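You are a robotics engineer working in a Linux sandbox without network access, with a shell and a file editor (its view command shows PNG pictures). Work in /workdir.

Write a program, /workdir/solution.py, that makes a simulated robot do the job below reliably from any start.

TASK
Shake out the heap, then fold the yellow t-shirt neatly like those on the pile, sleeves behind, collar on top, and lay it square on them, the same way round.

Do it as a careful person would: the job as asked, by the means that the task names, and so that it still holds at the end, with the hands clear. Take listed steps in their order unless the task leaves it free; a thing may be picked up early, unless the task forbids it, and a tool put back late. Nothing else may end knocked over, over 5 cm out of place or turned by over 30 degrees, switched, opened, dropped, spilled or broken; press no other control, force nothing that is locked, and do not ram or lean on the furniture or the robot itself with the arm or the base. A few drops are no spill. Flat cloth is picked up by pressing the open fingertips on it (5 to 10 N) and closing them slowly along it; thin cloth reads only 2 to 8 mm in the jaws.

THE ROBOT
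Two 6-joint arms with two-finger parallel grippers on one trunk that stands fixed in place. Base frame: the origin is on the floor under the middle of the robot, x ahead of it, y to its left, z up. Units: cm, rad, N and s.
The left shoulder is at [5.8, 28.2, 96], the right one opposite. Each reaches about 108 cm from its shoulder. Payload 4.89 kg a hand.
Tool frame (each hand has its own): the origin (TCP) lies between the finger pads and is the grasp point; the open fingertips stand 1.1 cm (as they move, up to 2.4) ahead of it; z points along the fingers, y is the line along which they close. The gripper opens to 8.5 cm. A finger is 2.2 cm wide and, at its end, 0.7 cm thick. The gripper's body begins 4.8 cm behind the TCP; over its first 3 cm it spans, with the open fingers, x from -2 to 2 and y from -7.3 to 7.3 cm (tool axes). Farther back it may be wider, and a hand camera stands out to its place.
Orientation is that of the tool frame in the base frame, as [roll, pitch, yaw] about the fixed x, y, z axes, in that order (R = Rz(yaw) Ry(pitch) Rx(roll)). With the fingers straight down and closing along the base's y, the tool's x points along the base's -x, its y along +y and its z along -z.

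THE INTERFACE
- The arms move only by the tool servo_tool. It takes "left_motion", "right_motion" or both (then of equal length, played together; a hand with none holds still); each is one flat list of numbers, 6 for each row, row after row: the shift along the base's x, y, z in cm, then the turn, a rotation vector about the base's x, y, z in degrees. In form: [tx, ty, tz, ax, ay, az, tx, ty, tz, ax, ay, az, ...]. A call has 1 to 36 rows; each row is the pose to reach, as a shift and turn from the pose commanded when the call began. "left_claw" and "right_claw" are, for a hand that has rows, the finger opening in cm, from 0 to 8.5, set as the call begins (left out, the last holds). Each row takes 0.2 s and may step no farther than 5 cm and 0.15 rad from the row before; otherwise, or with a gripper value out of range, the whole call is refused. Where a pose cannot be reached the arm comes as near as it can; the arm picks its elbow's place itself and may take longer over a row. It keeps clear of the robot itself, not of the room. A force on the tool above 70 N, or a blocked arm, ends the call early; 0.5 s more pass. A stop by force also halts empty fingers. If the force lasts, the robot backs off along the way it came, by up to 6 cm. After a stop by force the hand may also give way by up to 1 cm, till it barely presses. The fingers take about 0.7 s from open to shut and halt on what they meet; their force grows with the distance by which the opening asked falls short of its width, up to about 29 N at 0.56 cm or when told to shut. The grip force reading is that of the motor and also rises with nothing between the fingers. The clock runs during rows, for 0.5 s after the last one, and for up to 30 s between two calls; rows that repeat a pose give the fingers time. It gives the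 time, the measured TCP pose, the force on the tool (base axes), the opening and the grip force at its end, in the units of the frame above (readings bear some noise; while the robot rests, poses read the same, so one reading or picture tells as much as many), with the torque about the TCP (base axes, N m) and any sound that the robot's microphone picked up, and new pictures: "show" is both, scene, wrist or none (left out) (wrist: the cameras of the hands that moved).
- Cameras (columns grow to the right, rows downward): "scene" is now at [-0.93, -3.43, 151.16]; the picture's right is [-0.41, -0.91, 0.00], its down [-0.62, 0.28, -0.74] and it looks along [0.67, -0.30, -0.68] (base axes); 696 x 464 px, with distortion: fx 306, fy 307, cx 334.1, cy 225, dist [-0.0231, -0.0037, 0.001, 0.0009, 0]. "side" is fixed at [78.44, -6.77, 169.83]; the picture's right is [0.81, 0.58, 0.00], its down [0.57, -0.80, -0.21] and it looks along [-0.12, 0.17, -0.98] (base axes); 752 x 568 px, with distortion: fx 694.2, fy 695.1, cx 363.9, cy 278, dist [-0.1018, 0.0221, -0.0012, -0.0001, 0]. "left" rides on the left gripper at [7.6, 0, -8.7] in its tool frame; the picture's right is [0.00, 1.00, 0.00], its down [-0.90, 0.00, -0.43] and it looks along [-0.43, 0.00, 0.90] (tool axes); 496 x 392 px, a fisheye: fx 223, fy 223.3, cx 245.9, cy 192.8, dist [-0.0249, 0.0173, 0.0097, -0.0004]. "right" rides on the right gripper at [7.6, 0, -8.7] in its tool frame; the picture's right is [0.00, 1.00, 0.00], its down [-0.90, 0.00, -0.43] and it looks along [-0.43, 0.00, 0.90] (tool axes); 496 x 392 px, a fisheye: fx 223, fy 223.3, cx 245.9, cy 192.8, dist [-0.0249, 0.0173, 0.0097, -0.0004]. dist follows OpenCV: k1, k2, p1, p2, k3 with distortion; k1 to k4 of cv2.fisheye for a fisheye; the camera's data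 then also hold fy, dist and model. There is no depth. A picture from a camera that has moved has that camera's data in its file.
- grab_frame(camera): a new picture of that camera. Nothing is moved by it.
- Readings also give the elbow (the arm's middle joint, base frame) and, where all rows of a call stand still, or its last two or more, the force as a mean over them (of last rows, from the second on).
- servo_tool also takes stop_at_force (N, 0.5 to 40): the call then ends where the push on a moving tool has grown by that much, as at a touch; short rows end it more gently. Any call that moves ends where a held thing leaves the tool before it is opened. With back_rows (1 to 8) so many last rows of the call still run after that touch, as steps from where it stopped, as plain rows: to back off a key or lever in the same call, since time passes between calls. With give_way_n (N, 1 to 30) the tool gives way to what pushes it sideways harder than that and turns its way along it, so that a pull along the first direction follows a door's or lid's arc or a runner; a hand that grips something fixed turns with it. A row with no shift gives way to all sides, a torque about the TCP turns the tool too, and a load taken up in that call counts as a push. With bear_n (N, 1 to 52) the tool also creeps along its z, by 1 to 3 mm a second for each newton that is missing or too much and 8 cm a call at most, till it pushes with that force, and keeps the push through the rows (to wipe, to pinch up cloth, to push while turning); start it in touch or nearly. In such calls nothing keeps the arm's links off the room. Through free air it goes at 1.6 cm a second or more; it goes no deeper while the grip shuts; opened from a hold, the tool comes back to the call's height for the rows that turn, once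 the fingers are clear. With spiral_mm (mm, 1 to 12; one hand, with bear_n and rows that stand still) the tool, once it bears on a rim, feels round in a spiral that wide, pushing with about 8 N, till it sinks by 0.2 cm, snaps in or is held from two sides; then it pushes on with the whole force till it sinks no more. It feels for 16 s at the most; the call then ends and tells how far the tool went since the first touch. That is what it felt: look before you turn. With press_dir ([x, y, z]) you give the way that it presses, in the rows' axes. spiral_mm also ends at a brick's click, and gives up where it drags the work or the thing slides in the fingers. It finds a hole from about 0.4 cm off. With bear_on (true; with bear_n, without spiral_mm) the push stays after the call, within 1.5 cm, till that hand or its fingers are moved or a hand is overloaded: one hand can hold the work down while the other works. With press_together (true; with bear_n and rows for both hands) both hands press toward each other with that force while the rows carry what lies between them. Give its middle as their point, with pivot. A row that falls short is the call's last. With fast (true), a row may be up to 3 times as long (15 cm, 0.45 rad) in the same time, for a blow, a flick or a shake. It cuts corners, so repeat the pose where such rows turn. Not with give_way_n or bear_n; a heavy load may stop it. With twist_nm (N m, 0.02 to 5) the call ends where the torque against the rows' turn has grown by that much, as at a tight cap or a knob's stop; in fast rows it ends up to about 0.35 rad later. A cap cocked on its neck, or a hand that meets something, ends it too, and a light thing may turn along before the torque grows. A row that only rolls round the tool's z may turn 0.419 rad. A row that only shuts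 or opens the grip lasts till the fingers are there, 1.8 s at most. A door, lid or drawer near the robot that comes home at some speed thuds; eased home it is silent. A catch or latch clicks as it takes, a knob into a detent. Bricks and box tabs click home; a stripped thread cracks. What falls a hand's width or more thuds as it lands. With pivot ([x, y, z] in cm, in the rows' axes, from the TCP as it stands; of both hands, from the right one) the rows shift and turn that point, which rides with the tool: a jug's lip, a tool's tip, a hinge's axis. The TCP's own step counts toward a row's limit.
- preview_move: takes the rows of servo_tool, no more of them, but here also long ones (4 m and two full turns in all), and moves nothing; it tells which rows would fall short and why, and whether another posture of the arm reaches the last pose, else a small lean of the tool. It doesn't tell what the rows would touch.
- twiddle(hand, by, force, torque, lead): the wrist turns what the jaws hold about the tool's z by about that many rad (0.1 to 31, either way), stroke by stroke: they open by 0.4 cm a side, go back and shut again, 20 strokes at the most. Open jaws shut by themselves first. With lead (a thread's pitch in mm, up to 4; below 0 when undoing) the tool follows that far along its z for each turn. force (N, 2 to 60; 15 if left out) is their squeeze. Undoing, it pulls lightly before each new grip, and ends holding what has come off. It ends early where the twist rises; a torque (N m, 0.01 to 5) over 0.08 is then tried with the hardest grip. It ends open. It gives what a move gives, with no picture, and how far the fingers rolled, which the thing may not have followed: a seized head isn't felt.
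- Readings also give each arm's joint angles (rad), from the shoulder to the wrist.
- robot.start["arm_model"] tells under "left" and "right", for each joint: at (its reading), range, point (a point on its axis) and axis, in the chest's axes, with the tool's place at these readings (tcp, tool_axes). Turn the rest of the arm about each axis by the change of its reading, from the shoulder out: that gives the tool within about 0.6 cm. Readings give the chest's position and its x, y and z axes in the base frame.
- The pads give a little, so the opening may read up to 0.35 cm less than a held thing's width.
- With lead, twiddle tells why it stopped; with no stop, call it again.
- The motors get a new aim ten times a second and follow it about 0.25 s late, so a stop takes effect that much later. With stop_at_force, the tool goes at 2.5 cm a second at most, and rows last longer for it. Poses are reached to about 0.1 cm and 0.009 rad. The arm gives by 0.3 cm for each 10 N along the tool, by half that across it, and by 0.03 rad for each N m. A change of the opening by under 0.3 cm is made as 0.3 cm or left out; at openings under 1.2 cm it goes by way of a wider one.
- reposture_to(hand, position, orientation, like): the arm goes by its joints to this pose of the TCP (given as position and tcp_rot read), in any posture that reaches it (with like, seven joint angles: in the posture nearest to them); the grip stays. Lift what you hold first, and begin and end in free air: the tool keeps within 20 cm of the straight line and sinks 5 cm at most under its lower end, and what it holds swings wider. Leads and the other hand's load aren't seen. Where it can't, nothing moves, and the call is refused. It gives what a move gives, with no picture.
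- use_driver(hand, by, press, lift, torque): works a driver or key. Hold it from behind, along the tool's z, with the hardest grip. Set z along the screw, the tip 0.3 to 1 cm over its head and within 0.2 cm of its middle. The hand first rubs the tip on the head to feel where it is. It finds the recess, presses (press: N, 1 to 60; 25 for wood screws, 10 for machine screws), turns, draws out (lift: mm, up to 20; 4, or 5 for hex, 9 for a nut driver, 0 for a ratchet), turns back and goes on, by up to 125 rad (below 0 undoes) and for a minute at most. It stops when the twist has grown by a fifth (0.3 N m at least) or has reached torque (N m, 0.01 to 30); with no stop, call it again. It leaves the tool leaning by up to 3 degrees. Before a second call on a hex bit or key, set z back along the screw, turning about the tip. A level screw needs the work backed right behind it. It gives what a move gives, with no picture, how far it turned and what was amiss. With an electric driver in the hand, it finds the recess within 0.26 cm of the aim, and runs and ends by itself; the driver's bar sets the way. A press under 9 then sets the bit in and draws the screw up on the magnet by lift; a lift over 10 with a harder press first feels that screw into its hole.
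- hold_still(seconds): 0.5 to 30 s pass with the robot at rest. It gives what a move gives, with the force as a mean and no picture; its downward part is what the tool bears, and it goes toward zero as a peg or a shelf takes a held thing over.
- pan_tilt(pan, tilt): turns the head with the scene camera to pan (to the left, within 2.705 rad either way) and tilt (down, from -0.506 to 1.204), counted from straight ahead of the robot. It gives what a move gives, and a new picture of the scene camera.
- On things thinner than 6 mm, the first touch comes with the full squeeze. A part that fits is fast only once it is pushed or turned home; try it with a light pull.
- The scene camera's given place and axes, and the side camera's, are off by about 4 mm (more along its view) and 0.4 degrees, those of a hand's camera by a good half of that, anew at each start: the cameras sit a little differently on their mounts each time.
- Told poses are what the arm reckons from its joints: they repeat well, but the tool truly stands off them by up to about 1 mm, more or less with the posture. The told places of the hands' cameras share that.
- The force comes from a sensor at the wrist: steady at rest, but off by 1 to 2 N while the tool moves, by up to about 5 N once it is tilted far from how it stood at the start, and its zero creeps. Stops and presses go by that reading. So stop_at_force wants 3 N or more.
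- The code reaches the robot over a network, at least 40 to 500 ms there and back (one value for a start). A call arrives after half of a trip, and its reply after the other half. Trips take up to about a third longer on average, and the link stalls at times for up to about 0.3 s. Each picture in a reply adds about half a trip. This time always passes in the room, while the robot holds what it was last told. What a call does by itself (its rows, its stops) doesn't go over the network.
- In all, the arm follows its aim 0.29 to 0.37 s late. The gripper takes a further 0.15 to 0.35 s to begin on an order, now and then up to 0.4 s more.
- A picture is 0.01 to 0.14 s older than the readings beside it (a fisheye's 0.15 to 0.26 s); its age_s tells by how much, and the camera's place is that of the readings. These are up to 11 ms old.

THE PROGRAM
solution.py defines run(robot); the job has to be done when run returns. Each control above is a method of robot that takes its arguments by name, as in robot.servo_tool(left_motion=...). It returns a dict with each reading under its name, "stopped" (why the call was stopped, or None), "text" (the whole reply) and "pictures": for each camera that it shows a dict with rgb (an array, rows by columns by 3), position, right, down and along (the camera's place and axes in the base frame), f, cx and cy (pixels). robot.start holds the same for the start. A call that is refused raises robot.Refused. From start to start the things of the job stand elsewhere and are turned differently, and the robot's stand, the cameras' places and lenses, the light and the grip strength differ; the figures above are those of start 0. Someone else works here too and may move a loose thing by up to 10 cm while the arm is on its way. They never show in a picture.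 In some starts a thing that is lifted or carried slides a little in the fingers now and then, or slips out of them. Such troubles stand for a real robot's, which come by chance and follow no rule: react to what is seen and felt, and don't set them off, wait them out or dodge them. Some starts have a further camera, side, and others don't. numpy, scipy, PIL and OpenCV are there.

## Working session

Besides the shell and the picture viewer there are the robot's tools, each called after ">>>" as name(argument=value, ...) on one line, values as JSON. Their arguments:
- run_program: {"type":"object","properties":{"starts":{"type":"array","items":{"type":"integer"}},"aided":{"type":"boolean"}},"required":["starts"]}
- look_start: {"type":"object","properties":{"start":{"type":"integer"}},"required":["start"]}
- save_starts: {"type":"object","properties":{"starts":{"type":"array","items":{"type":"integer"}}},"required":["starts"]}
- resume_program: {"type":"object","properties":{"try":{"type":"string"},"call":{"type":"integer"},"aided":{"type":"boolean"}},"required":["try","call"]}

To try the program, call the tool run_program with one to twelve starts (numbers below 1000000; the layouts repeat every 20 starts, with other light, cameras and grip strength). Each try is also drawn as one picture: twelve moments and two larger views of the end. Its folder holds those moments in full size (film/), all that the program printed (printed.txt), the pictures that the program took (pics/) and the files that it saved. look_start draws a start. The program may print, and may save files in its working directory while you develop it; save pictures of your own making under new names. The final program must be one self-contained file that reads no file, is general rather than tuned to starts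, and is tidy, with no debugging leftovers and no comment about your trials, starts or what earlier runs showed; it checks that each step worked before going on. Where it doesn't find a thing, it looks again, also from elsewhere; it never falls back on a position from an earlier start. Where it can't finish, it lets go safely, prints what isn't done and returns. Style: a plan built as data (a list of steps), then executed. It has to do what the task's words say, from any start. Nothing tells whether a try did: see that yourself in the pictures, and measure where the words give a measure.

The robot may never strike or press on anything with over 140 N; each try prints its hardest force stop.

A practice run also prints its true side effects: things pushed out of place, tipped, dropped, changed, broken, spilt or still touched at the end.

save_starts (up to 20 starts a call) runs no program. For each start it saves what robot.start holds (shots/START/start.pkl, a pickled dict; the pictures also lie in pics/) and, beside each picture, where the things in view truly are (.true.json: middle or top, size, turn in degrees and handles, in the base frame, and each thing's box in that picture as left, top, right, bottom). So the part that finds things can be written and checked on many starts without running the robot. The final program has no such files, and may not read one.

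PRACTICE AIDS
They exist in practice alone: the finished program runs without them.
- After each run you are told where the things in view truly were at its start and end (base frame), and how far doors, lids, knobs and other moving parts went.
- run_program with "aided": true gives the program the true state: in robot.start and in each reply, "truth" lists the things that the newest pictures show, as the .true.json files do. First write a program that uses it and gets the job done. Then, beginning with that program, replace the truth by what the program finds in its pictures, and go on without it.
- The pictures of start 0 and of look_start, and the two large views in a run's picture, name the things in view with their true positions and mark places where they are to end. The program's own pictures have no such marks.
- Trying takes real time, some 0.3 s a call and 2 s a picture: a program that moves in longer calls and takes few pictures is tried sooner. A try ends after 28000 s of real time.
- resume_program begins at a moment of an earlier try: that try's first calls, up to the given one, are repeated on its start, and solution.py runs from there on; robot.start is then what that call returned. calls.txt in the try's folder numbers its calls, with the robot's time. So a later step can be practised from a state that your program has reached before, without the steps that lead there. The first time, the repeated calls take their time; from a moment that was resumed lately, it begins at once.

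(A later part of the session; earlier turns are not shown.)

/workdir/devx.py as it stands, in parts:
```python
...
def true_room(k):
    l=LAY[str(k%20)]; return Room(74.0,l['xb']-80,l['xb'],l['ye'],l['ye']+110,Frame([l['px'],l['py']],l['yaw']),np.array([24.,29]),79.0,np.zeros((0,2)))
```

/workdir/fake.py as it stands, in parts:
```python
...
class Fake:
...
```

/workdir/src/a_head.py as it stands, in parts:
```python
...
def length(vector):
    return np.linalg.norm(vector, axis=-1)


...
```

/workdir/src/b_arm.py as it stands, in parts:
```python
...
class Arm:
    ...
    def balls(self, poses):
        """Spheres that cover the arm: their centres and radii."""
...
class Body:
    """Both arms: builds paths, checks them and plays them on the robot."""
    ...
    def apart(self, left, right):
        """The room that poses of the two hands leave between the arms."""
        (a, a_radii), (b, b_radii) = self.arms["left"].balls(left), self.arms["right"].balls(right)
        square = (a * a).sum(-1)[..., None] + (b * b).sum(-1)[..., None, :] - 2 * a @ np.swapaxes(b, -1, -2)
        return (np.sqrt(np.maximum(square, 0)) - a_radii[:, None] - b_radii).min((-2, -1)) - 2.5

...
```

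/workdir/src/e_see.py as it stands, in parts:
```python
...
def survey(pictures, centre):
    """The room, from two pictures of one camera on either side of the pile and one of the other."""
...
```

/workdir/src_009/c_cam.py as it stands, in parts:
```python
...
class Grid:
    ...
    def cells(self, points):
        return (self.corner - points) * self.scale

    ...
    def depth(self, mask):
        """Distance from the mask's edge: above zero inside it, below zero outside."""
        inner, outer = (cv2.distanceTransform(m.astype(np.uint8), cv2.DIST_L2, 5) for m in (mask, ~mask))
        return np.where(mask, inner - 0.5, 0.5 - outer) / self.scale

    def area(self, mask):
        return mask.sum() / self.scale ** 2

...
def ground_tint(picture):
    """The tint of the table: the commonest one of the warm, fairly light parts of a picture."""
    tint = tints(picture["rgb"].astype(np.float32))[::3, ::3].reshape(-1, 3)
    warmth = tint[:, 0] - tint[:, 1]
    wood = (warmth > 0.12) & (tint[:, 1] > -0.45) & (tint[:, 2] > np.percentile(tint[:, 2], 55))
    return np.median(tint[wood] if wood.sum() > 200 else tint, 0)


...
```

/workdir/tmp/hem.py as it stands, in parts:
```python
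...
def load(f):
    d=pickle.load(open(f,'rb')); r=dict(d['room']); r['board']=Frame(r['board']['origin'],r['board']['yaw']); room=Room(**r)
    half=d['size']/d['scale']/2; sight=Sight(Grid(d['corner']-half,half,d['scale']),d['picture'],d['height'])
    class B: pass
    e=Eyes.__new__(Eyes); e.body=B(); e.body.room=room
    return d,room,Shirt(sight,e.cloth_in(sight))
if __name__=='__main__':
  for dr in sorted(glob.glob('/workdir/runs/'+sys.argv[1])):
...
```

View /workdir/tmp/o.png

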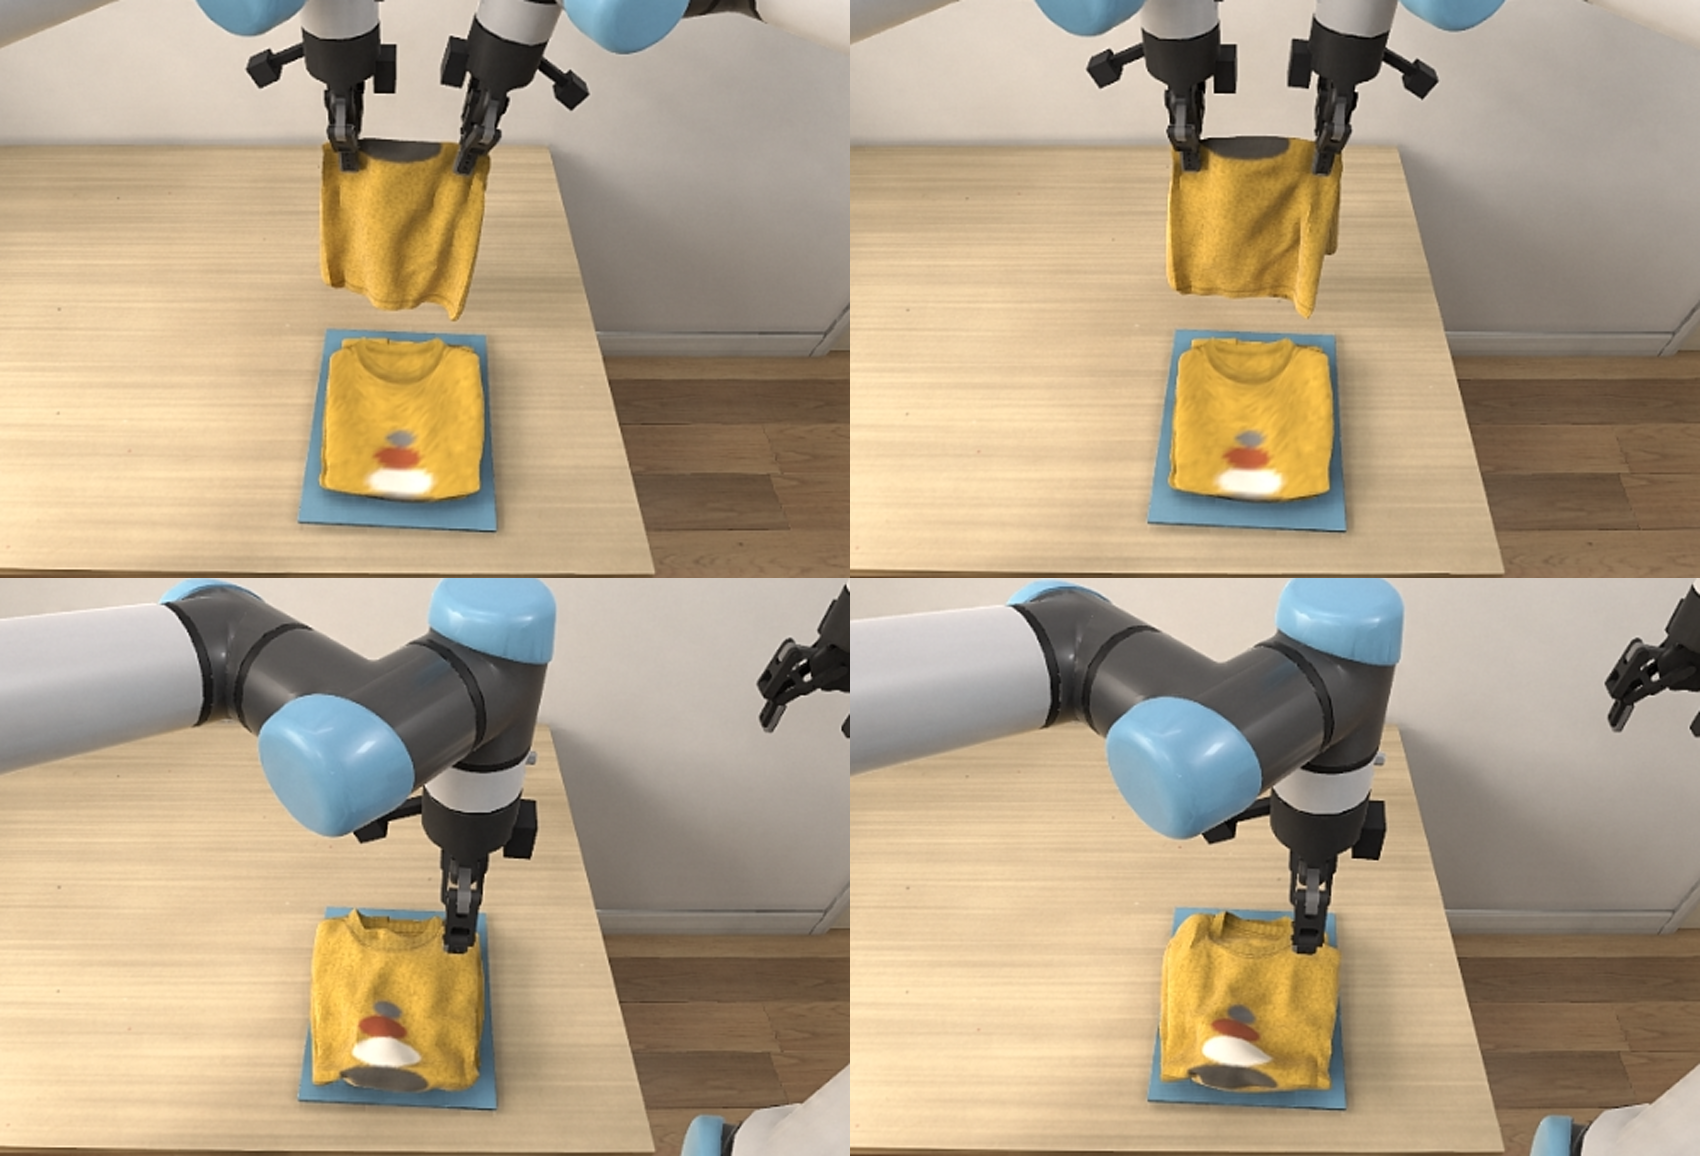

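```bash
cd /workdir; cat > tmp/prt.py <<'EOF'
exec(open('/workdir/tmp/ov.py').read().split("if __name__")[0])
for dr in sorted(glob.glob('/workdir/runs/015_*')+glob.glob('/workdir/runs/009_*')):
    for f in sorted(glob.glob(dr+'/*_look.pkl')):
        try: d,room,s=load(f)
        except Exception as e: continue
        if s.area<880: continue
        S=s.sight; g=s.grid
        ink=ndimage.binary_opening(s.mask&S.seen&~S.yellow,iterations=2)
        if g.area(ink)<40: continue
        near=(g.depth(ink)>-2.5)&S.yellow; ref=np.median(S.tint[near],0); rel=S.tint-ref
        red=ink&(S.red>0.33); rest=ink&(S.red<0.1)&(S.blue>-0.15)
        print(dr[-12:],f[-11:-9],'ink%.0f red%.0f'%(g.area(ink),g.area(red)),'abs',np.percentile(S.light[rest],[15,35,50,65,85]).round(2),'rel',np.percentile(rel[rest][:,2],[15,35,50,65,85]).round(2),'redv',np.percentile(S.red[ink],[85,95]).round(2),s.print_yaw is not None)
EOF
python3 tmp/prt.py 2>&1 | awk 'NR%2==0 || /False/' | head -70
cat > tmp/ap.py <<'EOF'
import os,sys
os.chdir('/workdir/tmp'); exec(open('/workdir/devx.py').read())
sys.path.insert(0,'/workdir'); from fake import Fake
b=Body(Fake(9))
print(b.apart(np.array([31,79,123,30,0,0.]),np.array([33,40.6,123.6,179,0,33.])))
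EOF
grep -n "short" runs/015_start449/log.txt | cut -c1-500; grep -n "" runs/015_start449/log.txt | sed -n '54,84p' | cut -c1-260
```

```text
  File "/workdir/tmp/prt.py", line 1, in <module>
    ~~~~^^^^^^^^^^^^^^^^^^^^^^^^^^^^^^^^^^^^^^^^^^^^^^^^^^^^^^^^^^^
    exec(open('/workdir/tmp/hem.py').read().split("
SyntaxError: unterminated string literal (detected at line 2)
64:#45 servo 8 {} c0.1 w1684 t152.2  |l [31.2, 78.9, 122.8] (26, -3, 4) F[0.5, -3.0, 0.2] w0.53 |r [33.2, 40.6, 123.6] (179, 0, 33) F[-0.8, 3.0, -0.2] w0.37 right hand out of reach, approached as far as the arm can: row 3 (row 3: the arm would meet the other arm; short by 2.1 cm and 0.105 rad)
65:RECOVER a move fell short
67:#47 servo 2 {} c0.0 w1726 t154.8  |r [33.2, 40.5, 125.0] (179, 0, 34) F[-0.9, -0.1, 0.3] w4.05 right hand out of reach, approached as far as the arm can: row 1 (row 1: the arm would meet the other arm; short by 3.1 cm and 0.052 rad)
85:#61 servo 13 {} c0.1 w2374 t210.2  |l [28.1, 85.3, 121.3] (121, 2, -7) F[0.1, -2.6, 0.9] w0.48 |r [29.0, 34.2, 121.7] (167, -2, 24) F[-1.1, 2.6, -0.5] w0.48 right hand out of reach, approached as far as the arm can: row 8 (row 8: the arm would meet the other arm; short by 0.9 cm and 0.052 rad)
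86:RECOVER a move fell short
88:#63 servo 2 {} c0.0 w2405 t213.0  |r [29.0, 34.1, 122.0] (166, -2, 25) F[-0.9, -0.1, -0.1] w4.0 right hand out of reach, approached as far as the arm can: row 1 (row 1: the arm would meet the other arm; short by 4.1 cm and 0.0 rad)
54:      own [[59.3, 76.8, 75.1], [36.3, 78.3, 74.2], [28.4, 56.6, 74.8], [62.8, 54.0, 76.8]] neck [51.3, 67.4, 74.2] open 0.49 top 78.7
55:LOOK 04_look area 825 print None yaw None size 0.0 skirt inf
56:STEP B pts [[65.5, 51.4], [31.9, 52.2]] marks [[-17, 34], [17, 34]] pinch {'left': [66.0, 51.0, 77.0, -64.0, 0.0, -0.0], 'right': [32.0, 51.0, 77.0, 89.0, 0.0, 30.0]} centre [60. 60.] angle 90 side 1.0 span 34.0
57:#39 servo 24 {'left_claw': 4.0, 'show': 'wrist'} c1.4 w1421 t136.0  |l [65.5, 51.4, 85.8] (-63, 0, 0) F[0.2, -0.3, 0.6] w4.05 |r [31.8, 51.4, 85.7] (89, 0, 29) F[-0.7, -0.1, 0.4] w4.0
58:      own [[59.3, 76.8, 75.1], [36.3, 78.3, 74.2], [28.4, 56.6, 74.8], [62.8, 54.0, 76.8]] neck [51.3, 67.4, 74.2] open 0.49 top 78.7
59:#40 servo 3 {} c0.0 w1430 t137.6  |l [65.6, 51.3, 76.7] (-63, 0, 0) F[0.3, 0.0, 0.5] w4.05 |r [31.9, 51.4, 76.8] (89, 0, 30) F[-1.2, -0.5, 2.0] w4.0
60:#41 servo 2 {'bear_n': 7.5} c0.0 w1444 t138.8  |l [65.6, 51.3, 76.2] (-63, 0, 0) F[-0.7, 0.1, 1.9] w4.05 |r [31.9, 51.4, 76.7] (89, 0, 30) F[-1.0, -0.9, 6.8] w4.05
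61:#42 servo 6 {'bear_n': 7.5, 'left_claw': 0.0} c0.0 w1488 t141.3  |l [65.4, 51.3, 76.4] (-63, 0, 0) F[3.4, 1.4, 6.2] w0.53 |r [31.8, 51.3, 76.9] (89, 0, 30) F[1.4, 1.0, 7.8] w0.37
62:#43 servo 30 {} c0.2 w1619 t148.3  |l [38.4, 76.6, 126.1] (25, 0, 0) F[0.4, -0.4, -0.3] w0.53 |r [38.5, 42.9, 126.0] (179, 15, 38) F[-0.9, -0.5, -0.4] w0.37
63:#44 servo 21 {'stop_at_force': 3.5} c0.0 w1660 t150.7 stopped in row 8 (left hand): the force on the tool changed by as much |l [38.4, 79.2, 126.0] (25, 0, 0) F[0.5, -3.3, -0.6] w0.53 |r [38.4, 40.4, 126.0] (179, 15, 39) F[-1.0, 2.6, 0.0] w0.37 stopped in r
64:#45 servo 8 {} c0.1 w1684 t152.2  |l [31.2, 78.9, 122.8] (26, -3, 4) F[0.5, -3.0, 0.2] w0.53 |r [33.2, 40.6, 123.6] (179, 0, 33) F[-0.8, 3.0, -0.2] w0.37 right hand out of reach, approached as far as the arm can: row 3 (row 3: the arm would meet the other a
65:RECOVER a move fell short
66:#46 servo 1 {} c0.0 w1712 t153.8  |r [33.2, 40.5, 123.6] (179, 0, 33) F[-0.6, 0.2, 0.3] w4.05
67:#47 servo 2 {} c0.0 w1726 t154.8  |r [33.2, 40.5, 125.0] (179, 0, 34) F[-0.9, -0.1, 0.3] w4.05 right hand out of reach, approached as far as the arm can: row 1 (row 1: the arm would meet the other arm; short by 3.1 cm and 0.052 rad)
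68:#48 servo 29 {} c0.2 w1820 t161.5  |l [77.2, 32.0, 132.4] (9, 17, -2) F[0.4, -0.5, -0.5] w0.48 |r [57.7, -46.6, 107.9] (-5, 0, 0) F[-0.1, 0.5, -0.2] w4.05
69:#49 servo 7 {} c0.0 w1856 t163.7  |l [73.8, 51.1, 127.4] (10, 0, 0) F[-0.1, -0.1, -0.4] w0.48
70:#50 servo 21 {} c0.0 w1935 t168.7  |l [82.2, 3.7, 77.7] (9, 0, 0) F[0.3, 0.5, 0.9] w0.53
71:#51 servo 1 {'left_claw': 4.0} c0.0 w1950 t170.3  |l [82.2, 3.7, 77.7] (9, 0, 0) F[0.1, -0.1, 0.5] w4.0
72:#52 servo 2 {} c0.0 w1962 t171.5  |l [82.2, 3.7, 86.6] (9, 0, 0) F[0.7, 0.4, -0.6] w4.0
73:#53 servo 7 {'left_claw': 8.5, 'show': 'wrist'} c0.0 w1973 t173.8  |l [84.4, 23.3, 99.7] (-13, 0, 0) F[0.4, -0.3, 0.0] w8.51 |r [57.8, -46.6, 107.9] (-4, 0, 0) F[-0.7, 0.4, 0.4] w8.51
74:      own [[70.2, 21.5, 75.4], [72.8, 31.6, 74.2], [71.7, 40.2, 74.8], [77.5, 0.3, 75.0]] neck [70.2, 20.3, 76.8] open 0.29 top 79.7
75:LOOK 05_look area 515 print None yaw None size 0.0 skirt inf
76:STEP B pts [[72.7, 39.6], [65.4, 21.4]] marks [[-17, 34], [17, 34]] pinch {'left': [73.0, 40.0, 77.0, 100.0, -0.0, 0.0], 'right': [65.0, 21.0, 77.0, 165.0, -0.0, 0.0]} centre [60. 60.] angle 90 side 1.0 span 34.0
77:#54 servo 24 {'left_claw': 4.0, 'show': 'wrist'} c2.1 w1986 t181.6  |l [72.7, 39.6, 85.5] (99, 0, 0) F[0.2, 0.2, 0.7] w4.05 |r [65.4, 21.4, 85.6] (164, 0, 0) F[-0.2, 0.4, 0.6] w4.0
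78:      own [[70.2, 21.5, 75.4], [72.8, 31.6, 74.2], [71.7, 40.2, 74.8], [77.5, 0.3, 75.0]] neck [70.2, 20.3, 76.8] open 0.29 top 79.7
79:#55 servo 3 {} c0.0 w1993 t183.2  |l [72.7, 39.6, 76.6] (99, 0, 0) F[0.0, -0.1, 1.3] w4.05 |r [65.4, 21.4, 76.6] (165, 0, 0) F[-1.2, -0.2, 4.3] w4.05
80:#56 servo 2 {'bear_n': 7.7} c0.0 w2006 t184.4  |l [72.7, 39.5, 76.5] (99, 0, 0) F[-0.6, 0.1, 5.7] w4.05 |r [65.4, 21.4, 76.6] (165, 0, 0) F[-1.7, -0.1, 7.8] w4.07
81:#57 servo 6 {'bear_n': 7.7, 'left_claw': 0.0} c0.0 w2107 t191.2  |l [72.9, 39.5, 76.6] (99, 0, 0) F[-2.6, -0.1, 8.6] w0.48 |r [65.6, 21.5, 76.8] (165, 0, 0) F[-2.5, 0.2, 7.6] w0.6
82:#58 servo 22 {} c0.1 w2182 t196.4  |l [38.6, 69.6, 126.0] (121, 4, 3) F[-0.5, 0.2, -0.2] w0.48 |r [38.6, 49.9, 126.0] (-172, 17, 50) F[-1.2, -0.7, 0.0] w0.48
83:#59 servo 35 {'stop_at_force': 3.5} c0.0 w2295 t204.7 stopped in row 35 (right hand): the force on the tool changed by as mu |l [38.6, 85.7, 126.0] (121, 4, 3) F[-0.1, -3.3, 0.3] w0.48 |r [38.6, 33.9, 126.0] (-172, 17, 51) F[-1.1, 2.5, -0.3] w0.48 stopped i
84:#60 servo 11 {'fast': True} c0.0 w2341 t207.7  |l [38.5, 85.6, 126.0] (121, 4, 3) F[-0.8, -2.4, 0.0] w0.48 |r [38.6, 33.9, 125.9] (-172, 17, 51) F[-1.4, 2.1, -0.1] w0.48
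```

```bash
cd /workdir; sed -i 's/^exec(open(.\/workdir\/tmp\/hem.py.).read().split("if __name__")\[0\])/from hem import */' tmp/ov.py; sed -i '1s/.*/from ov import */' tmp/prt.py; sed -i 's/^os.chdir/sys.path.insert(0,"\/workdir\/tmp"); os.chdir/' tmp/hem.py
python3 tmp/prt.py 2>&1 | awk 'NR%2==0 || /False/' | head -70
cat > tmp/ap.py <<'EOF'
import os,sys
os.chdir('/workdir/tmp'); exec(open('/workdir/devx.py').read())
sys.path.insert(0,'/workdir'); from fake import Fake
b=Body(Fake(9))
def show(l,r):
    l,r=np.array(l,float),np.array(r,float)
    (a,ar),(c,cr)=b.arms['left'].balls(l),b.arms['right'].balls(r); G=length(a[:,None]-c)-ar[:,None]-cr
    i,j=np.unravel_index(G.argmin(),G.shape); print(round(b.apart(l,r),1),i,j,a[i].round(),c[j].round())
show([31.2,78.9,122.8,26,-3,4],[33.2,40.6,123.6,179,0,33.])
show([28.1,85.3,121.3,121,2,-7],[29,34.2,121.7,167,-2,24])
show([38.4,79.2,126,25,0,0],[38.4,40.4,126,179,15,39])
show([38.4,85.7,126,121,4,3],[38.6,33.9,126,188,17,51])
EOF
python3 tmp/ap.py; sed -n 85p runs/015_start449/log.txt; grep -h "meet" runs/0*/log.txt | cut -c1-330 | head -30
```

```text
009_start207 10 ink79 red10 abs [-0.69 -0.66 -0.34  0.17  0.3 ] rel [-0.59 -0.56 -0.24  0.26  0.39] redv [0.17 0.51] True
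009_start221 05 ink76 red9 abs [-0.67 -0.64 -0.33  0.16  0.23] rel [-0.59 -0.56 -0.25  0.24  0.31] redv [0.13 0.52] True
009_start221 09 ink70 red8 abs [-0.7  -0.67 -0.28  0.16  0.25] rel [-0.62 -0.59 -0.21  0.23  0.33] redv [0.12 0.5 ] True
009_start242 04 ink74 red9 abs [-0.78 -0.74 -0.41  0.11  0.19] rel [-0.61 -0.57 -0.24  0.28  0.36] redv [0.15 0.55] True
009_start242 06 ink79 red11 abs [-0.71 -0.68 -0.33  0.14  0.25] rel [-0.6  -0.57 -0.21  0.25  0.36] redv [0.28 0.52] True
009_start271 08 ink79 red10 abs [-0.68 -0.65 -0.31  0.17  0.26] rel [-0.62 -0.59 -0.25  0.23  0.33] redv [0.17 0.51] True
009_start284 04 ink77 red10 abs [-0.64 -0.62 -0.32  0.13  0.19] rel [-0.57 -0.55 -0.25  0.2   0.25] redv [0.19 0.51] True
009_start284 06 ink82 red13 abs [-0.8  -0.73 -0.39  0.08  0.18] rel [-0.59 -0.51 -0.17  0.3   0.4 ] redv [0.37 0.53] True
009_start284 08 ink77 red11 abs [-0.68 -0.58 -0.25  0.12  0.17] rel [-0.56 -0.46 -0.12  0.25  0.29] redv [0.29 0.49] True
009_start284 11 ink68 red9 abs [-0.76 -0.67 -0.57 -0.02  0.16] rel [-0.6  -0.5  -0.41  0.15  0.33] redv [0.17 0.51] True
009_start305 04 ink58 red9 abs [-0.91 -0.88 -0.84 -0.03  0.09] rel [-0.64 -0.6  -0.56  0.25  0.36] redv [0.34 0.56] True
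009_start305 06 ink65 red10 abs [-0.9  -0.85 -0.71  0.06  0.17] rel [-0.63 -0.58 -0.44  0.32  0.44] redv [0.34 0.57] True
009_start317 04 ink65 red7 abs [-0.81 -0.61 -0.25  0.17  0.23] rel [-0.67 -0.48 -0.12  0.3   0.36] redv [0.1  0.46] True
009_start317 06 ink82 red12 abs [-0.85 -0.81 -0.51  0.07  0.18] rel [-0.61 -0.58 -0.28  0.3   0.42] redv [0.24 0.53] True
009_start317 08 ink78 red11 abs [-0.7  -0.68 -0.42  0.14  0.23] rel [-0.61 -0.59 -0.33  0.23  0.32] redv [0.22 0.51] True
015_start400 05 ink73 red10 abs [-0.92 -0.9  -0.59 -0.03  0.1 ] rel [-0.65 -0.63 -0.32  0.24  0.37] redv [0.27 0.54] True
015_start405 04 ink75 red10 abs [-0.78 -0.74 -0.45  0.13  0.24] rel [-0.61 -0.57 -0.29  0.29  0.41] redv [0.24 0.53] True
015_start405 06 ink77 red11 abs [-0.82 -0.77 -0.43  0.12  0.24] rel [-0.66 -0.61 -0.27  0.28  0.4 ] redv [0.3  0.52] True
015_start414 05 ink76 red9 abs [-0.68 -0.64 -0.31  0.15  0.25] rel [-0.61 -0.56 -0.24  0.22  0.32] redv [0.16 0.5 ] True
015_start414 07 ink68 red10 abs [-0.86 -0.77 -0.56 -0.02  0.15] rel [-0.64 -0.55 -0.35  0.2   0.37] redv [0.32 0.51] True
015_start414 09 ink77 red10 abs [-0.83 -0.78 -0.53  0.04  0.15] rel [-0.61 -0.56 -0.3   0.27  0.38] redv [0.24 0.52] True
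015_start414 11 ink78 red11 abs [-0.84 -0.8  -0.55  0.02  0.14] rel [-0.6  -0.56 -0.32  0.26  0.37] redv [0.29 0.54] True
015_start421 07 ink76 red11 abs [-0.89 -0.85 -0.51 -0.02  0.12] rel [-0.65 -0.61 -0.27  0.22  0.36] redv [0.33 0.55] True
015_start426 06 ink76 red10 abs [-0.36 -0.32 -0.21  0.23  0.25] rel [-0.47 -0.43 -0.32  0.12  0.14] redv [0.19 0.51] False
015_start426 07 ink82 red9 abs [-0.35 -0.31 -0.15  0.19  0.2 ] rel [-0.54 -0.49 -0.33  0.01  0.02] redv [0.07 0.47] False
015_start426 08 ink82 red10 abs [-0.37 -0.32 -0.08  0.25  0.27] rel [-0.53 -0.48 -0.23  0.09  0.11] redv [0.11 0.46] False
015_start426 09 ink76 red10 abs [-0.36 -0.33 -0.23  0.18  0.19] rel [-0.49 -0.46 -0.36  0.05  0.06] redv [0.19 0.51] False
015_start436 05 ink74 red11 abs [-0.87 -0.82 -0.43  0.04  0.13] rel [-0.64 -0.59 -0.2   0.27  0.36] redv [0.28 0.53] True
015_start436 07 ink78 red10 abs [-0.82 -0.8  -0.42  0.06  0.17] rel [-0.64 -0.62 -0.25  0.24  0.35] redv [0.19 0.52] True
015_start436 10 ink77 red11 abs [-0.81 -0.77 -0.48  0.07  0.17] rel [-0.64 -0.59 -0.31  0.24  0.35] redv [0.21 0.53] True
015_start449 08 ink77 red11 abs [-0.75 -0.7  -0.42  0.15  0.25] rel [-0.61 -0.56 -0.28  0.28  0.39] redv [0.23 0.52] True
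015_start458 04 ink76 red9 abs [-0.71 -0.67 -0.34  0.13  0.23] rel [-0.6  -0.56 -0.24  0.24  0.34] redv [0.16 0.5 ] True
015_start458 07 ink76 red10 abs [-0.71 -0.62 -0.28  0.16  0.24] rel [-0.62 -0.53 -0.19  0.25  0.33] redv [0.19 0.5 ] True
015_start458 09 ink76 red10 abs [-0.71 -0.63 -0.32  0.15  0.25] rel [-0.6  -0.53 -0.21  0.25  0.36] redv [0.23 0.51] True
015_start463 04 ink75 red11 abs [-0.83 -0.78 -0.49  0.11  0.2 ] rel [-0.63 -0.58 -0.3   0.3   0.39] redv [0.27 0.54] True
015_start463 06 ink72 red12 abs [-0.89 -0.81 -0.44  0.05  0.19] rel [-0.65 -0.57 -0.2   0.29  0.43] redv [0.35 0.56] True
015_start473 06 ink77 red10 abs [-0.79 -0.76 -0.46  0.05  0.14] rel [-0.59 -0.56 -0.26  0.25  0.34] redv [0.2  0.52] True
015_start473 08 ink77 red10 abs [-0.8  -0.75 -0.46  0.06  0.14] rel [-0.6  -0.55 -0.26  0.25  0.33] redv [0.22 0.52] True
015_start479 07 ink76 red11 abs [-0.7  -0.64 -0.18  0.21  0.31] rel [-0.62 -0.57 -0.1   0.29  0.38] redv [0.24 0.56] True
-0.6 9 27 [ 19.  31. 138.] [ 29.  32. 136.]
-0.1 5 30 [ 20.  40. 126.] [ 30.  35. 129.]
0.2 9 27 [ 20.  35. 138.] [ 31.  31. 136.]
5.7 9 30 [ 22.  39. 138.] [ 36.  32. 133.]
#61 servo 13 {} c0.1 w2374 t210.2  |l [28.1, 85.3, 121.3] (121, 2, -7) F[0.1, -2.6, 0.9] w0.48 |r [29.0, 34.2, 121.7] (167, -2, 24) F[-1.1, 2.6, -0.5] w0.48 right hand out of reach, approached as far as the arm can: row 8 (row 8: the arm would meet the other arm; short by 0.9 cm and 0.052 rad)
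   short: left [21.7 48.6 77.5] ["left hand out of reach, approached as far as the arm can: row 16 (row 16: the arm would meet the robot's body; short by 1.3 cm and 0.017 rad)", "left joints allow a turn about the tool's z of: [1.92, -4.014]", "right joints allow a turn about the tool's z of: [2.618, -3.316]"]
   short: right [21.7 18.6 77.5] ["left hand out of reach, approached as far as the arm can: row 16 (row 16: the arm would meet the robot's body; short by 1.3 cm and 0.017 rad)", "left joints allow a turn about the tool's z of: [1.92, -4.014]", "right joints allow a turn about the tool's z of: [2.618, -3.316]"]
   short: left [21.7 48.6 90. ] ["left hand out of reach, approached as far as the arm can: row 1 (row 1: the arm would meet the robot's body; short by 3.7 cm and 0.0 rad)", "left joints allow a turn about the tool's z of: [1.92, -4.014]", "right joints allow a turn about the tool's z of: [2.618, -3.491]"]
   short: right [21.7 18.6 90. ] ["left hand out of reach, approached as far as the arm can: row 1 (row 1: the arm would meet the robot's body; short by 3.7 cm and 0.0 rad)", "left joints allow a turn about the tool's z of: [1.92, -4.014]", "right joints allow a turn about the tool's z of: [2.618, -3.491]"]
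   short: left [26.3 48.5 77.5] ["left hand out of reach, approached as far as the arm can: row 18 (row 18: the arm would meet the robot's body; short by 2.1 cm and 0.035 rad)", "left joints allow a turn about the tool's z of: [1.92, -4.014]", "right joints allow a turn about the tool's z of: [2.618, -3.316]"]
   short: right [26.3 18.5 77.5] ["left hand out of reach, approached as far as the arm can: row 18 (row 18: the arm would meet the robot's body; short by 2.1 cm and 0.035 rad)", "left joints allow a turn about the tool's z of: [1.92, -4.014]", "right joints allow a turn about the tool's z of: [2.618, -3.316]"]
   short: left [26.3 48.5 90. ] ["left hand out of reach, approached as far as the arm can: row 1 (row 1: the arm would meet the robot's body; short by 3.5 cm and 0.0 rad)", "left joints allow a turn about the tool's z of: [1.92, -4.014]", "right joints allow a turn about the tool's z of: [2.618, -3.316]"]
   short: right [26.3 18.5 90. ] ["left hand out of reach, approached as far as the arm can: row 1 (row 1: the arm would meet the robot's body; short by 3.5 cm and 0.0 rad)", "left joints allow a turn about the tool's z of: [1.92, -4.014]", "right joints allow a turn about the tool's z of: [2.618, -3.316]"]
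   short: left [31.3 46.4 77.5] ["left hand out of reach, approached as far as the arm can: row 20 (row 20: the arm would meet the robot's body; short by 1.6 cm and 0.0 rad)", "left joints allow a turn about the tool's z of: [2.094, -3.84]", "right joints allow a turn about the tool's z of: [2.618, -3.316]"]
#38 servo 2 {} w1431 t107.2  |l [55.5, 77.5, 82.5] F[0.1, 0.3, -0.2] w4.52 |r [38.6, 48.5, 78.1] F[0.3, 1.7, -1.5] w4.52 right hand out of reach, approached as far as the arm can: row 1 (row 1: the arm would meet the other arm; short by 4.4 cm and 0.017 rad)
#34 servo 11 {'fast': True} w1420 t103.8  |l [57.3, 69.2, 116.2] F[-1.4, -3.6, 0.6] w0.31 |r [49.5, 37.3, 120.2] F[1.0, 4.4, -0.6] w0.39 right hand out of reach, approached as far as the arm can: row 2 (row 2: the arm would meet the other arm; short by 6.4 cm and 0.0 rad)
#36 servo 20 {} w1526 t117.0  |l [46.1, 69.8, 78.0] F[-0.8, -2.6, 0.4] w0.32 |r [35.2, 41.8, 78.5] F[1.0, 3.5, -0.1] w0.4 right hand out of reach, approached as far as the arm can: row 20 (row 20: the arm would meet the other arm; short by 0.9 cm and 0.0 rad)
#49 servo 18 {} w1834 t156.7  |l [49.4, 77.1, 78.0] F[-0.8, -3.3, 0.9] w0.4 |r [35.9, 42.9, 78.4] F[1.1, 3.8, 0.6] w0.36 right hand out of reach, approached as far as the arm can: row 18 (row 18: the arm would meet the other arm; short by 0.8 cm and 0.0 rad)
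#53 servo 36 {'left_claw': 4.0, 'right_claw': 4.0} w1921 t174.8  |l [45.5, 79.9, 93.0] F[0.0, -0.1, 0.4] w4.03 |r [34.9, 38.4, 93.5] F[-0.1, 0.3, -0.2] w4.0 right hand out of reach, approached as far as the arm can: row 35 (row 35: the arm would meet the other arm; short by 3.0 cm and 0.017 rad)
#47 servo 11 {'fast': True} w1622 t148.1  |l [52.6, 62.4, 116.4] F[1.2, -0.8, 0.4] w0.28 |r [42.0, 35.3, 116.5] F[0.6, -0.8, -0.2] w0.37 right hand out of reach, approached as far as the arm can: row 2 (row 2: the arm would meet the other arm; short by 0.6 cm and 0.0 rad)
#44 servo 17 {} w1389 t135.3  |l [50.3, 72.6, 105.8] F[-0.4, -0.7, -0.5] w0.32 |r [39.5, 39.7, 104.9] F[0.3, 0.6, -1.0] w0.36 right hand out of reach, approached as far as the arm can: row 8 (row 8: the arm would meet the other arm; short by 0.9 cm and 0.035 rad)
#34 servo 11 {'fast': True} w1092 t103.7  |l [48.7, 71.0, 114.2] F[-0.4, -1.7, 0.2] w0.36 |r [43.2, 36.0, 117.2] F[0.1, 1.5, -0.4] w0.36 right hand out of reach, approached as far as the arm can: row 2 (row 2: the arm would meet the other arm; short by 4.8 cm and 0.0 rad)
#36 servo 18 {} w1188 t112.0  |l [42.0, 72.9, 78.1] F[-0.2, -2.5, 0.5] w0.36 |r [33.8, 38.5, 78.9] F[1.2, 2.6, 0.5] w0.36 right hand out of reach, approached as far as the arm can: row 18 (row 18: the arm would meet the other arm; short by 1.5 cm and 0.0 rad)
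#38 servo 2 {} w1218 t115.0  |l [41.9, 73.0, 82.6] F[-0.3, 0.1, 0.0] w4.56 |r [33.9, 38.4, 80.9] F[0.4, -0.3, -0.4] w4.49 right hand out of reach, approached as far as the arm can: row 1 (row 1: the arm would meet the other arm; short by 2.5 cm and 0.0 rad)
#38 servo 24 {'left_claw': 8.5, 'right_claw': 8.5, 'show': 'wrist'} w582 t203.0  |l [49.0, 53.5, 87.6] (-21, 0) F[0.2, -0.2, -0.2] w8.52 |r [42.1, 39.4, 88.1] (0, 2) F[-0.3, 0.8, -0.7] w8.52 left hand out of reach, approached as far as the arm can: row 1 (row 1: the arm would meet the other arm; short by 1.8 cm and 0.0 rad) righ
near -30 -90 81 left hand would fall short: row 9, 10, 11, 12 (row 9: the arm would meet the robot's body; short by 2.0 cm and 0.0 rad; no clear posture reaches the last pose from here; it does with the tool turned by [0.262, 0.0, 0.0] rad about the base axes)
near -30 -90 95 left hand would fall short: row 11, 12 (row 11: the arm would meet the robot's body; short by 0.9 cm and 0.0 rad; no clear posture reaches the last pose from here; it does with the tool turned by [0.192, 0.192, 0.0] rad about the base axes)
near -30 0 81 left hand would fall short: row 9, 10, 11, 12 (row 9: the arm would meet the robot's body; short by 1.9 cm and 0.0 rad; no clear posture reaches the last pose from here; it does with the tool turned by [0.0, 0.524, 0.0] rad about the base axes)
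near 10 -90 81 left hand would fall short: row 9, 10, 11, 12 (row 9: the arm would meet the robot's body; short by 2.0 cm and 0.0 rad; no clear posture reaches the last pose from here; it does with the tool turned by [0.262, 0.0, 0.0] rad about the base axes)
near 10 -90 95 left hand would fall short: row 11, 12 (row 11: the arm would meet the robot's body; short by 0.8 cm and 0.0 rad; no clear posture reaches the last pose from here; it does with the tool turned by [0.0, 0.262, 0.0] rad about the base axes)
near 10 0 81 left hand would fall short: row 9, 10, 11, 12 (row 9: the arm would meet the robot's body; short by 2.0 cm and 0.0 rad; no clear posture reaches the last pose from here; it does with the tool turned by [0.262, 0.0, 0.0] rad about the base axes)
near 10 0 95 left hand would fall short: row 11, 12 (row 11: the arm would meet the robot's body; short by 0.8 cm and 0.0 rad; no clear posture reaches the last pose from here; it does with the tool turned by [0.0, 0.262, 0.0] rad about the base axes)
near -30 -90 81 left hand would fall short: row 9, 10, 11, 12 (row 9: the arm would meet the robot's body; short by 1.9 cm and 0.0 rad; no clear posture reaches the last pose from here; it does with the tool turned by [0.262, 0.0, 0.0] rad about the base axes)
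near -30 -90 95 left hand would fall short: row 11, 12 (row 11: the arm would meet the robot's body; short by 0.9 cm and 0.0 rad; no clear posture reaches the last pose from here; it does with the tool turned by [0.192, 0.192, 0.0] rad about the base axes)
near -30 0 81 left hand would fall short: row 9, 10, 11, 12 (row 9: the arm would meet the robot's body; short by 2.0 cm and 0.0 rad; no clear posture reaches the last pose from here; it does with the tool turned by [0.0, 0.524, 0.0] rad about the base axes)
```

```bash
cd /workdir; ls -t tmp/*.py | head -30; ls runs/015_start458/pics | head -12; cat runs/015_start458/pics/001_left.json | head -c 600; ls -d runs/00[6-9]* | tr '\n' ' '
```

```text
tmp/ap.py
tmp/hem.py
tmp/prt.py
tmp/ov.py
tmp/pv.py
tmp/bst.py
tmp/pick.py
tmp/t1.py
tmp/brk.py
tmp/dryv.py
tmp/eff2.py
tmp/effp.py
tmp/eff.py
tmp/dry.py
tmp/ev.py
tmp/sm.py
tmp/fk.py
tmp/wid.py
tmp/col.py
tmp/rows.py
tmp/tf.py
tmp/u4.py
tmp/u3.py
tmp/u2.py
tmp/u1.py
tmp/t6.py
tmp/t5.py
tmp/h2.py
tmp/h1.py
tmp/t4.py
000_left.json
000_left.png
000_right.json
000_right.png
000_scene.json
000_scene.png
000_side.json
000_side.png
001_left.json
001_left.png
001_right.json
001_right.png
{"position": [39.5, 15.91, 129.8], "right": [0.001, 1.0, 0.0024], "down": [0.9012, -0.0019, 0.4334], "along": [0.4334, 0.0017, -0.9012], "f": 223.0, "cx": 245.9, "cy": 192.8, "fy": 223.3, "dist": [-0.0249, 0.0173, 0.0097, -0.0004], "model": "fisheye", "age_s": 0.202}runs/006_start111 runs/007_start111 runs/008_start0 runs/008_start10 runs/008_start12 runs/008_start13 runs/008_start14 runs/008_start15 runs/008_start17 runs/008_start18 runs/008_start19 runs/008_start5 runs/008_start8 runs/008_start9 runs/009_start200 runs/009_start207 runs/009_start221 runs/009_start228 runs/009_start242 runs/009_start249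 runs/009_start263 runs/009_start271 runs/009_start284 runs/009_start292 runs/009_start305 runs/009_start317 
```

```bash
cd /workdir; cat > tmp/sv.py <<'EOF'
from hem import *
def pic(dr,n,h):
    d=json.load(open(f'{dr}/pics/{n:03d}_{h}.json')); d['rgb']=cv2.imread(f'{dr}/pics/{n:03d}_{h}.png')[...,::-1].copy(); d['position']=np.array(d['position']); d['opening']=8.5; d['ground']=ground_tint(d); return d
def pics(dr):
    ns=sorted({int(os.path.basename(f)[:3]) for f in glob.glob(dr+'/pics/*_left.json')})
    P=[(n,pic(dr,n,'left')) for n in ns[1:5]]; P=[(n,p) for n,p in P if p['position'][2]>124]
    for (n,a),(m,b) in zip(P,P[1:]):
        if b['position'][1]-a['position'][1]>40: return [a,b,pic(dr,m,'right')]
if __name__=='__main__':
  ims=[]
  for dr in sorted(glob.glob('/workdir/runs/009_*')+glob.glob('/workdir/runs/015_*')+glob.glob('/workdir/runs/01[6-9]_*')):
    k=int(dr.split('start')[1]); P=pics(dr); T=true_room(k)
    if not P: continue
    room,S=survey(P,T.board.origin)
    print(k,'h%.1f top%.1f'%(room.height,room.pile_top),'front %.1f back %.1f right %.1f left %.0f'%(room.front-T.front,room.back-T.back,room.right-T.right,room.left-T.right),len(room.clutter))
    for s in (S[0],S[2]):
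        im=s.image.clip(0,255).astype(np.uint8)[...,::-1].copy(); im[~s.seen]//=3; g=s.grid
        cv2.polylines(im,[g.cells(np.array([(room.front,room.right),(room.back,room.right),(room.back,room.left),(room.front,room.left)]))[:,::-1].astype(np.int32)],True,(0,0,255))
        im=im[50:-70,130:].copy(); cv2.putText(im,str(k),(3,14),0,.5,(0,255,255),1); ims.append(cv2.resize(im,(200,208),interpolation=cv2.INTER_AREA))
  while len(ims)%8: ims.append(ims[0]*0)
  cv2.imwrite('/workdir/tmp/o.png',np.vstack([np.hstack(ims[i:i+8]) for i in range(0,len(ims),8)]))
EOF
time python3 tmp/sv.py
```

```text
200 h73.4 top78.6 front -1.4 back 0.6 right 0.1 left 150 19
207 h73.8 top78.8 front -1.8 back 0.2 right 0.1 left 144 26
221 h73.6 top78.6 front 4.6 back -0.3 right -0.1 left 150 26
228 h73.6 top78.6 front -0.9 back -0.2 right 0.1 left 145 23
242 h73.6 top78.6 front 1.9 back 0.2 right 0.3 left 147 24
249 h73.6 top78.0 front 8.5 back 0.6 right -0.5 left 148 19
263 h73.4 top78.0 front -2.7 back -0.3 right -0.3 left 149 18
271 h73.6 top78.6 front -2.1 back -0.4 right -1.3 left 145 22
284 h73.4 top78.8 front 3.9 back 1.1 right 1.8 left 146 24
292 h73.0 top78.4 front -2.1 back 0.7 right -0.4 left 150 24
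305 h74.0 top78.8 front 0.5 back 1.5 right -0.0 left 148 25
317 h73.8 top78.8 front -0.8 back 1.1 right 0.8 left 146 28
400 h73.4 top78.2 front -1.2 back 1.4 right -0.8 left 149 21
405 h73.6 top78.6 front 7.4 back 2.5 right -0.4 left 148 23
414 h73.8 top78.8 front 0.0 back 0.9 right -2.0 left 146 21
421 h73.8 top78.8 front -2.3 back -0.4 right -1.1 left 147 19
426 h73.6 top79.2 front -1.1 back 0.6 right 12.6 left 143 25
436 h73.4 top78.6 front -3.1 back -1.4 right -1.4 left 147 22
442 h73.4 top78.4 front 1.9 back 0.4 right -0.6 left 146 24
449 h74.0 top78.6 front -0.5 back 1.0 right -0.4 left 147 23
458 h73.8 top79.4 front -1.0 back 1.1 right 27.1 left 149 22
463 h72.8 top79.0 front -2.8 back -0.7 right -0.2 left 150 20
473 h73.8 top79.2 front -1.6 back 0.8 right -0.2 left 149 22
479 h73.6 top79.4 front -0.6 back 1.2 right -0.1 left 149 25
real	0m23.999s
user	0m23.016s
sys	0m0.579s
```

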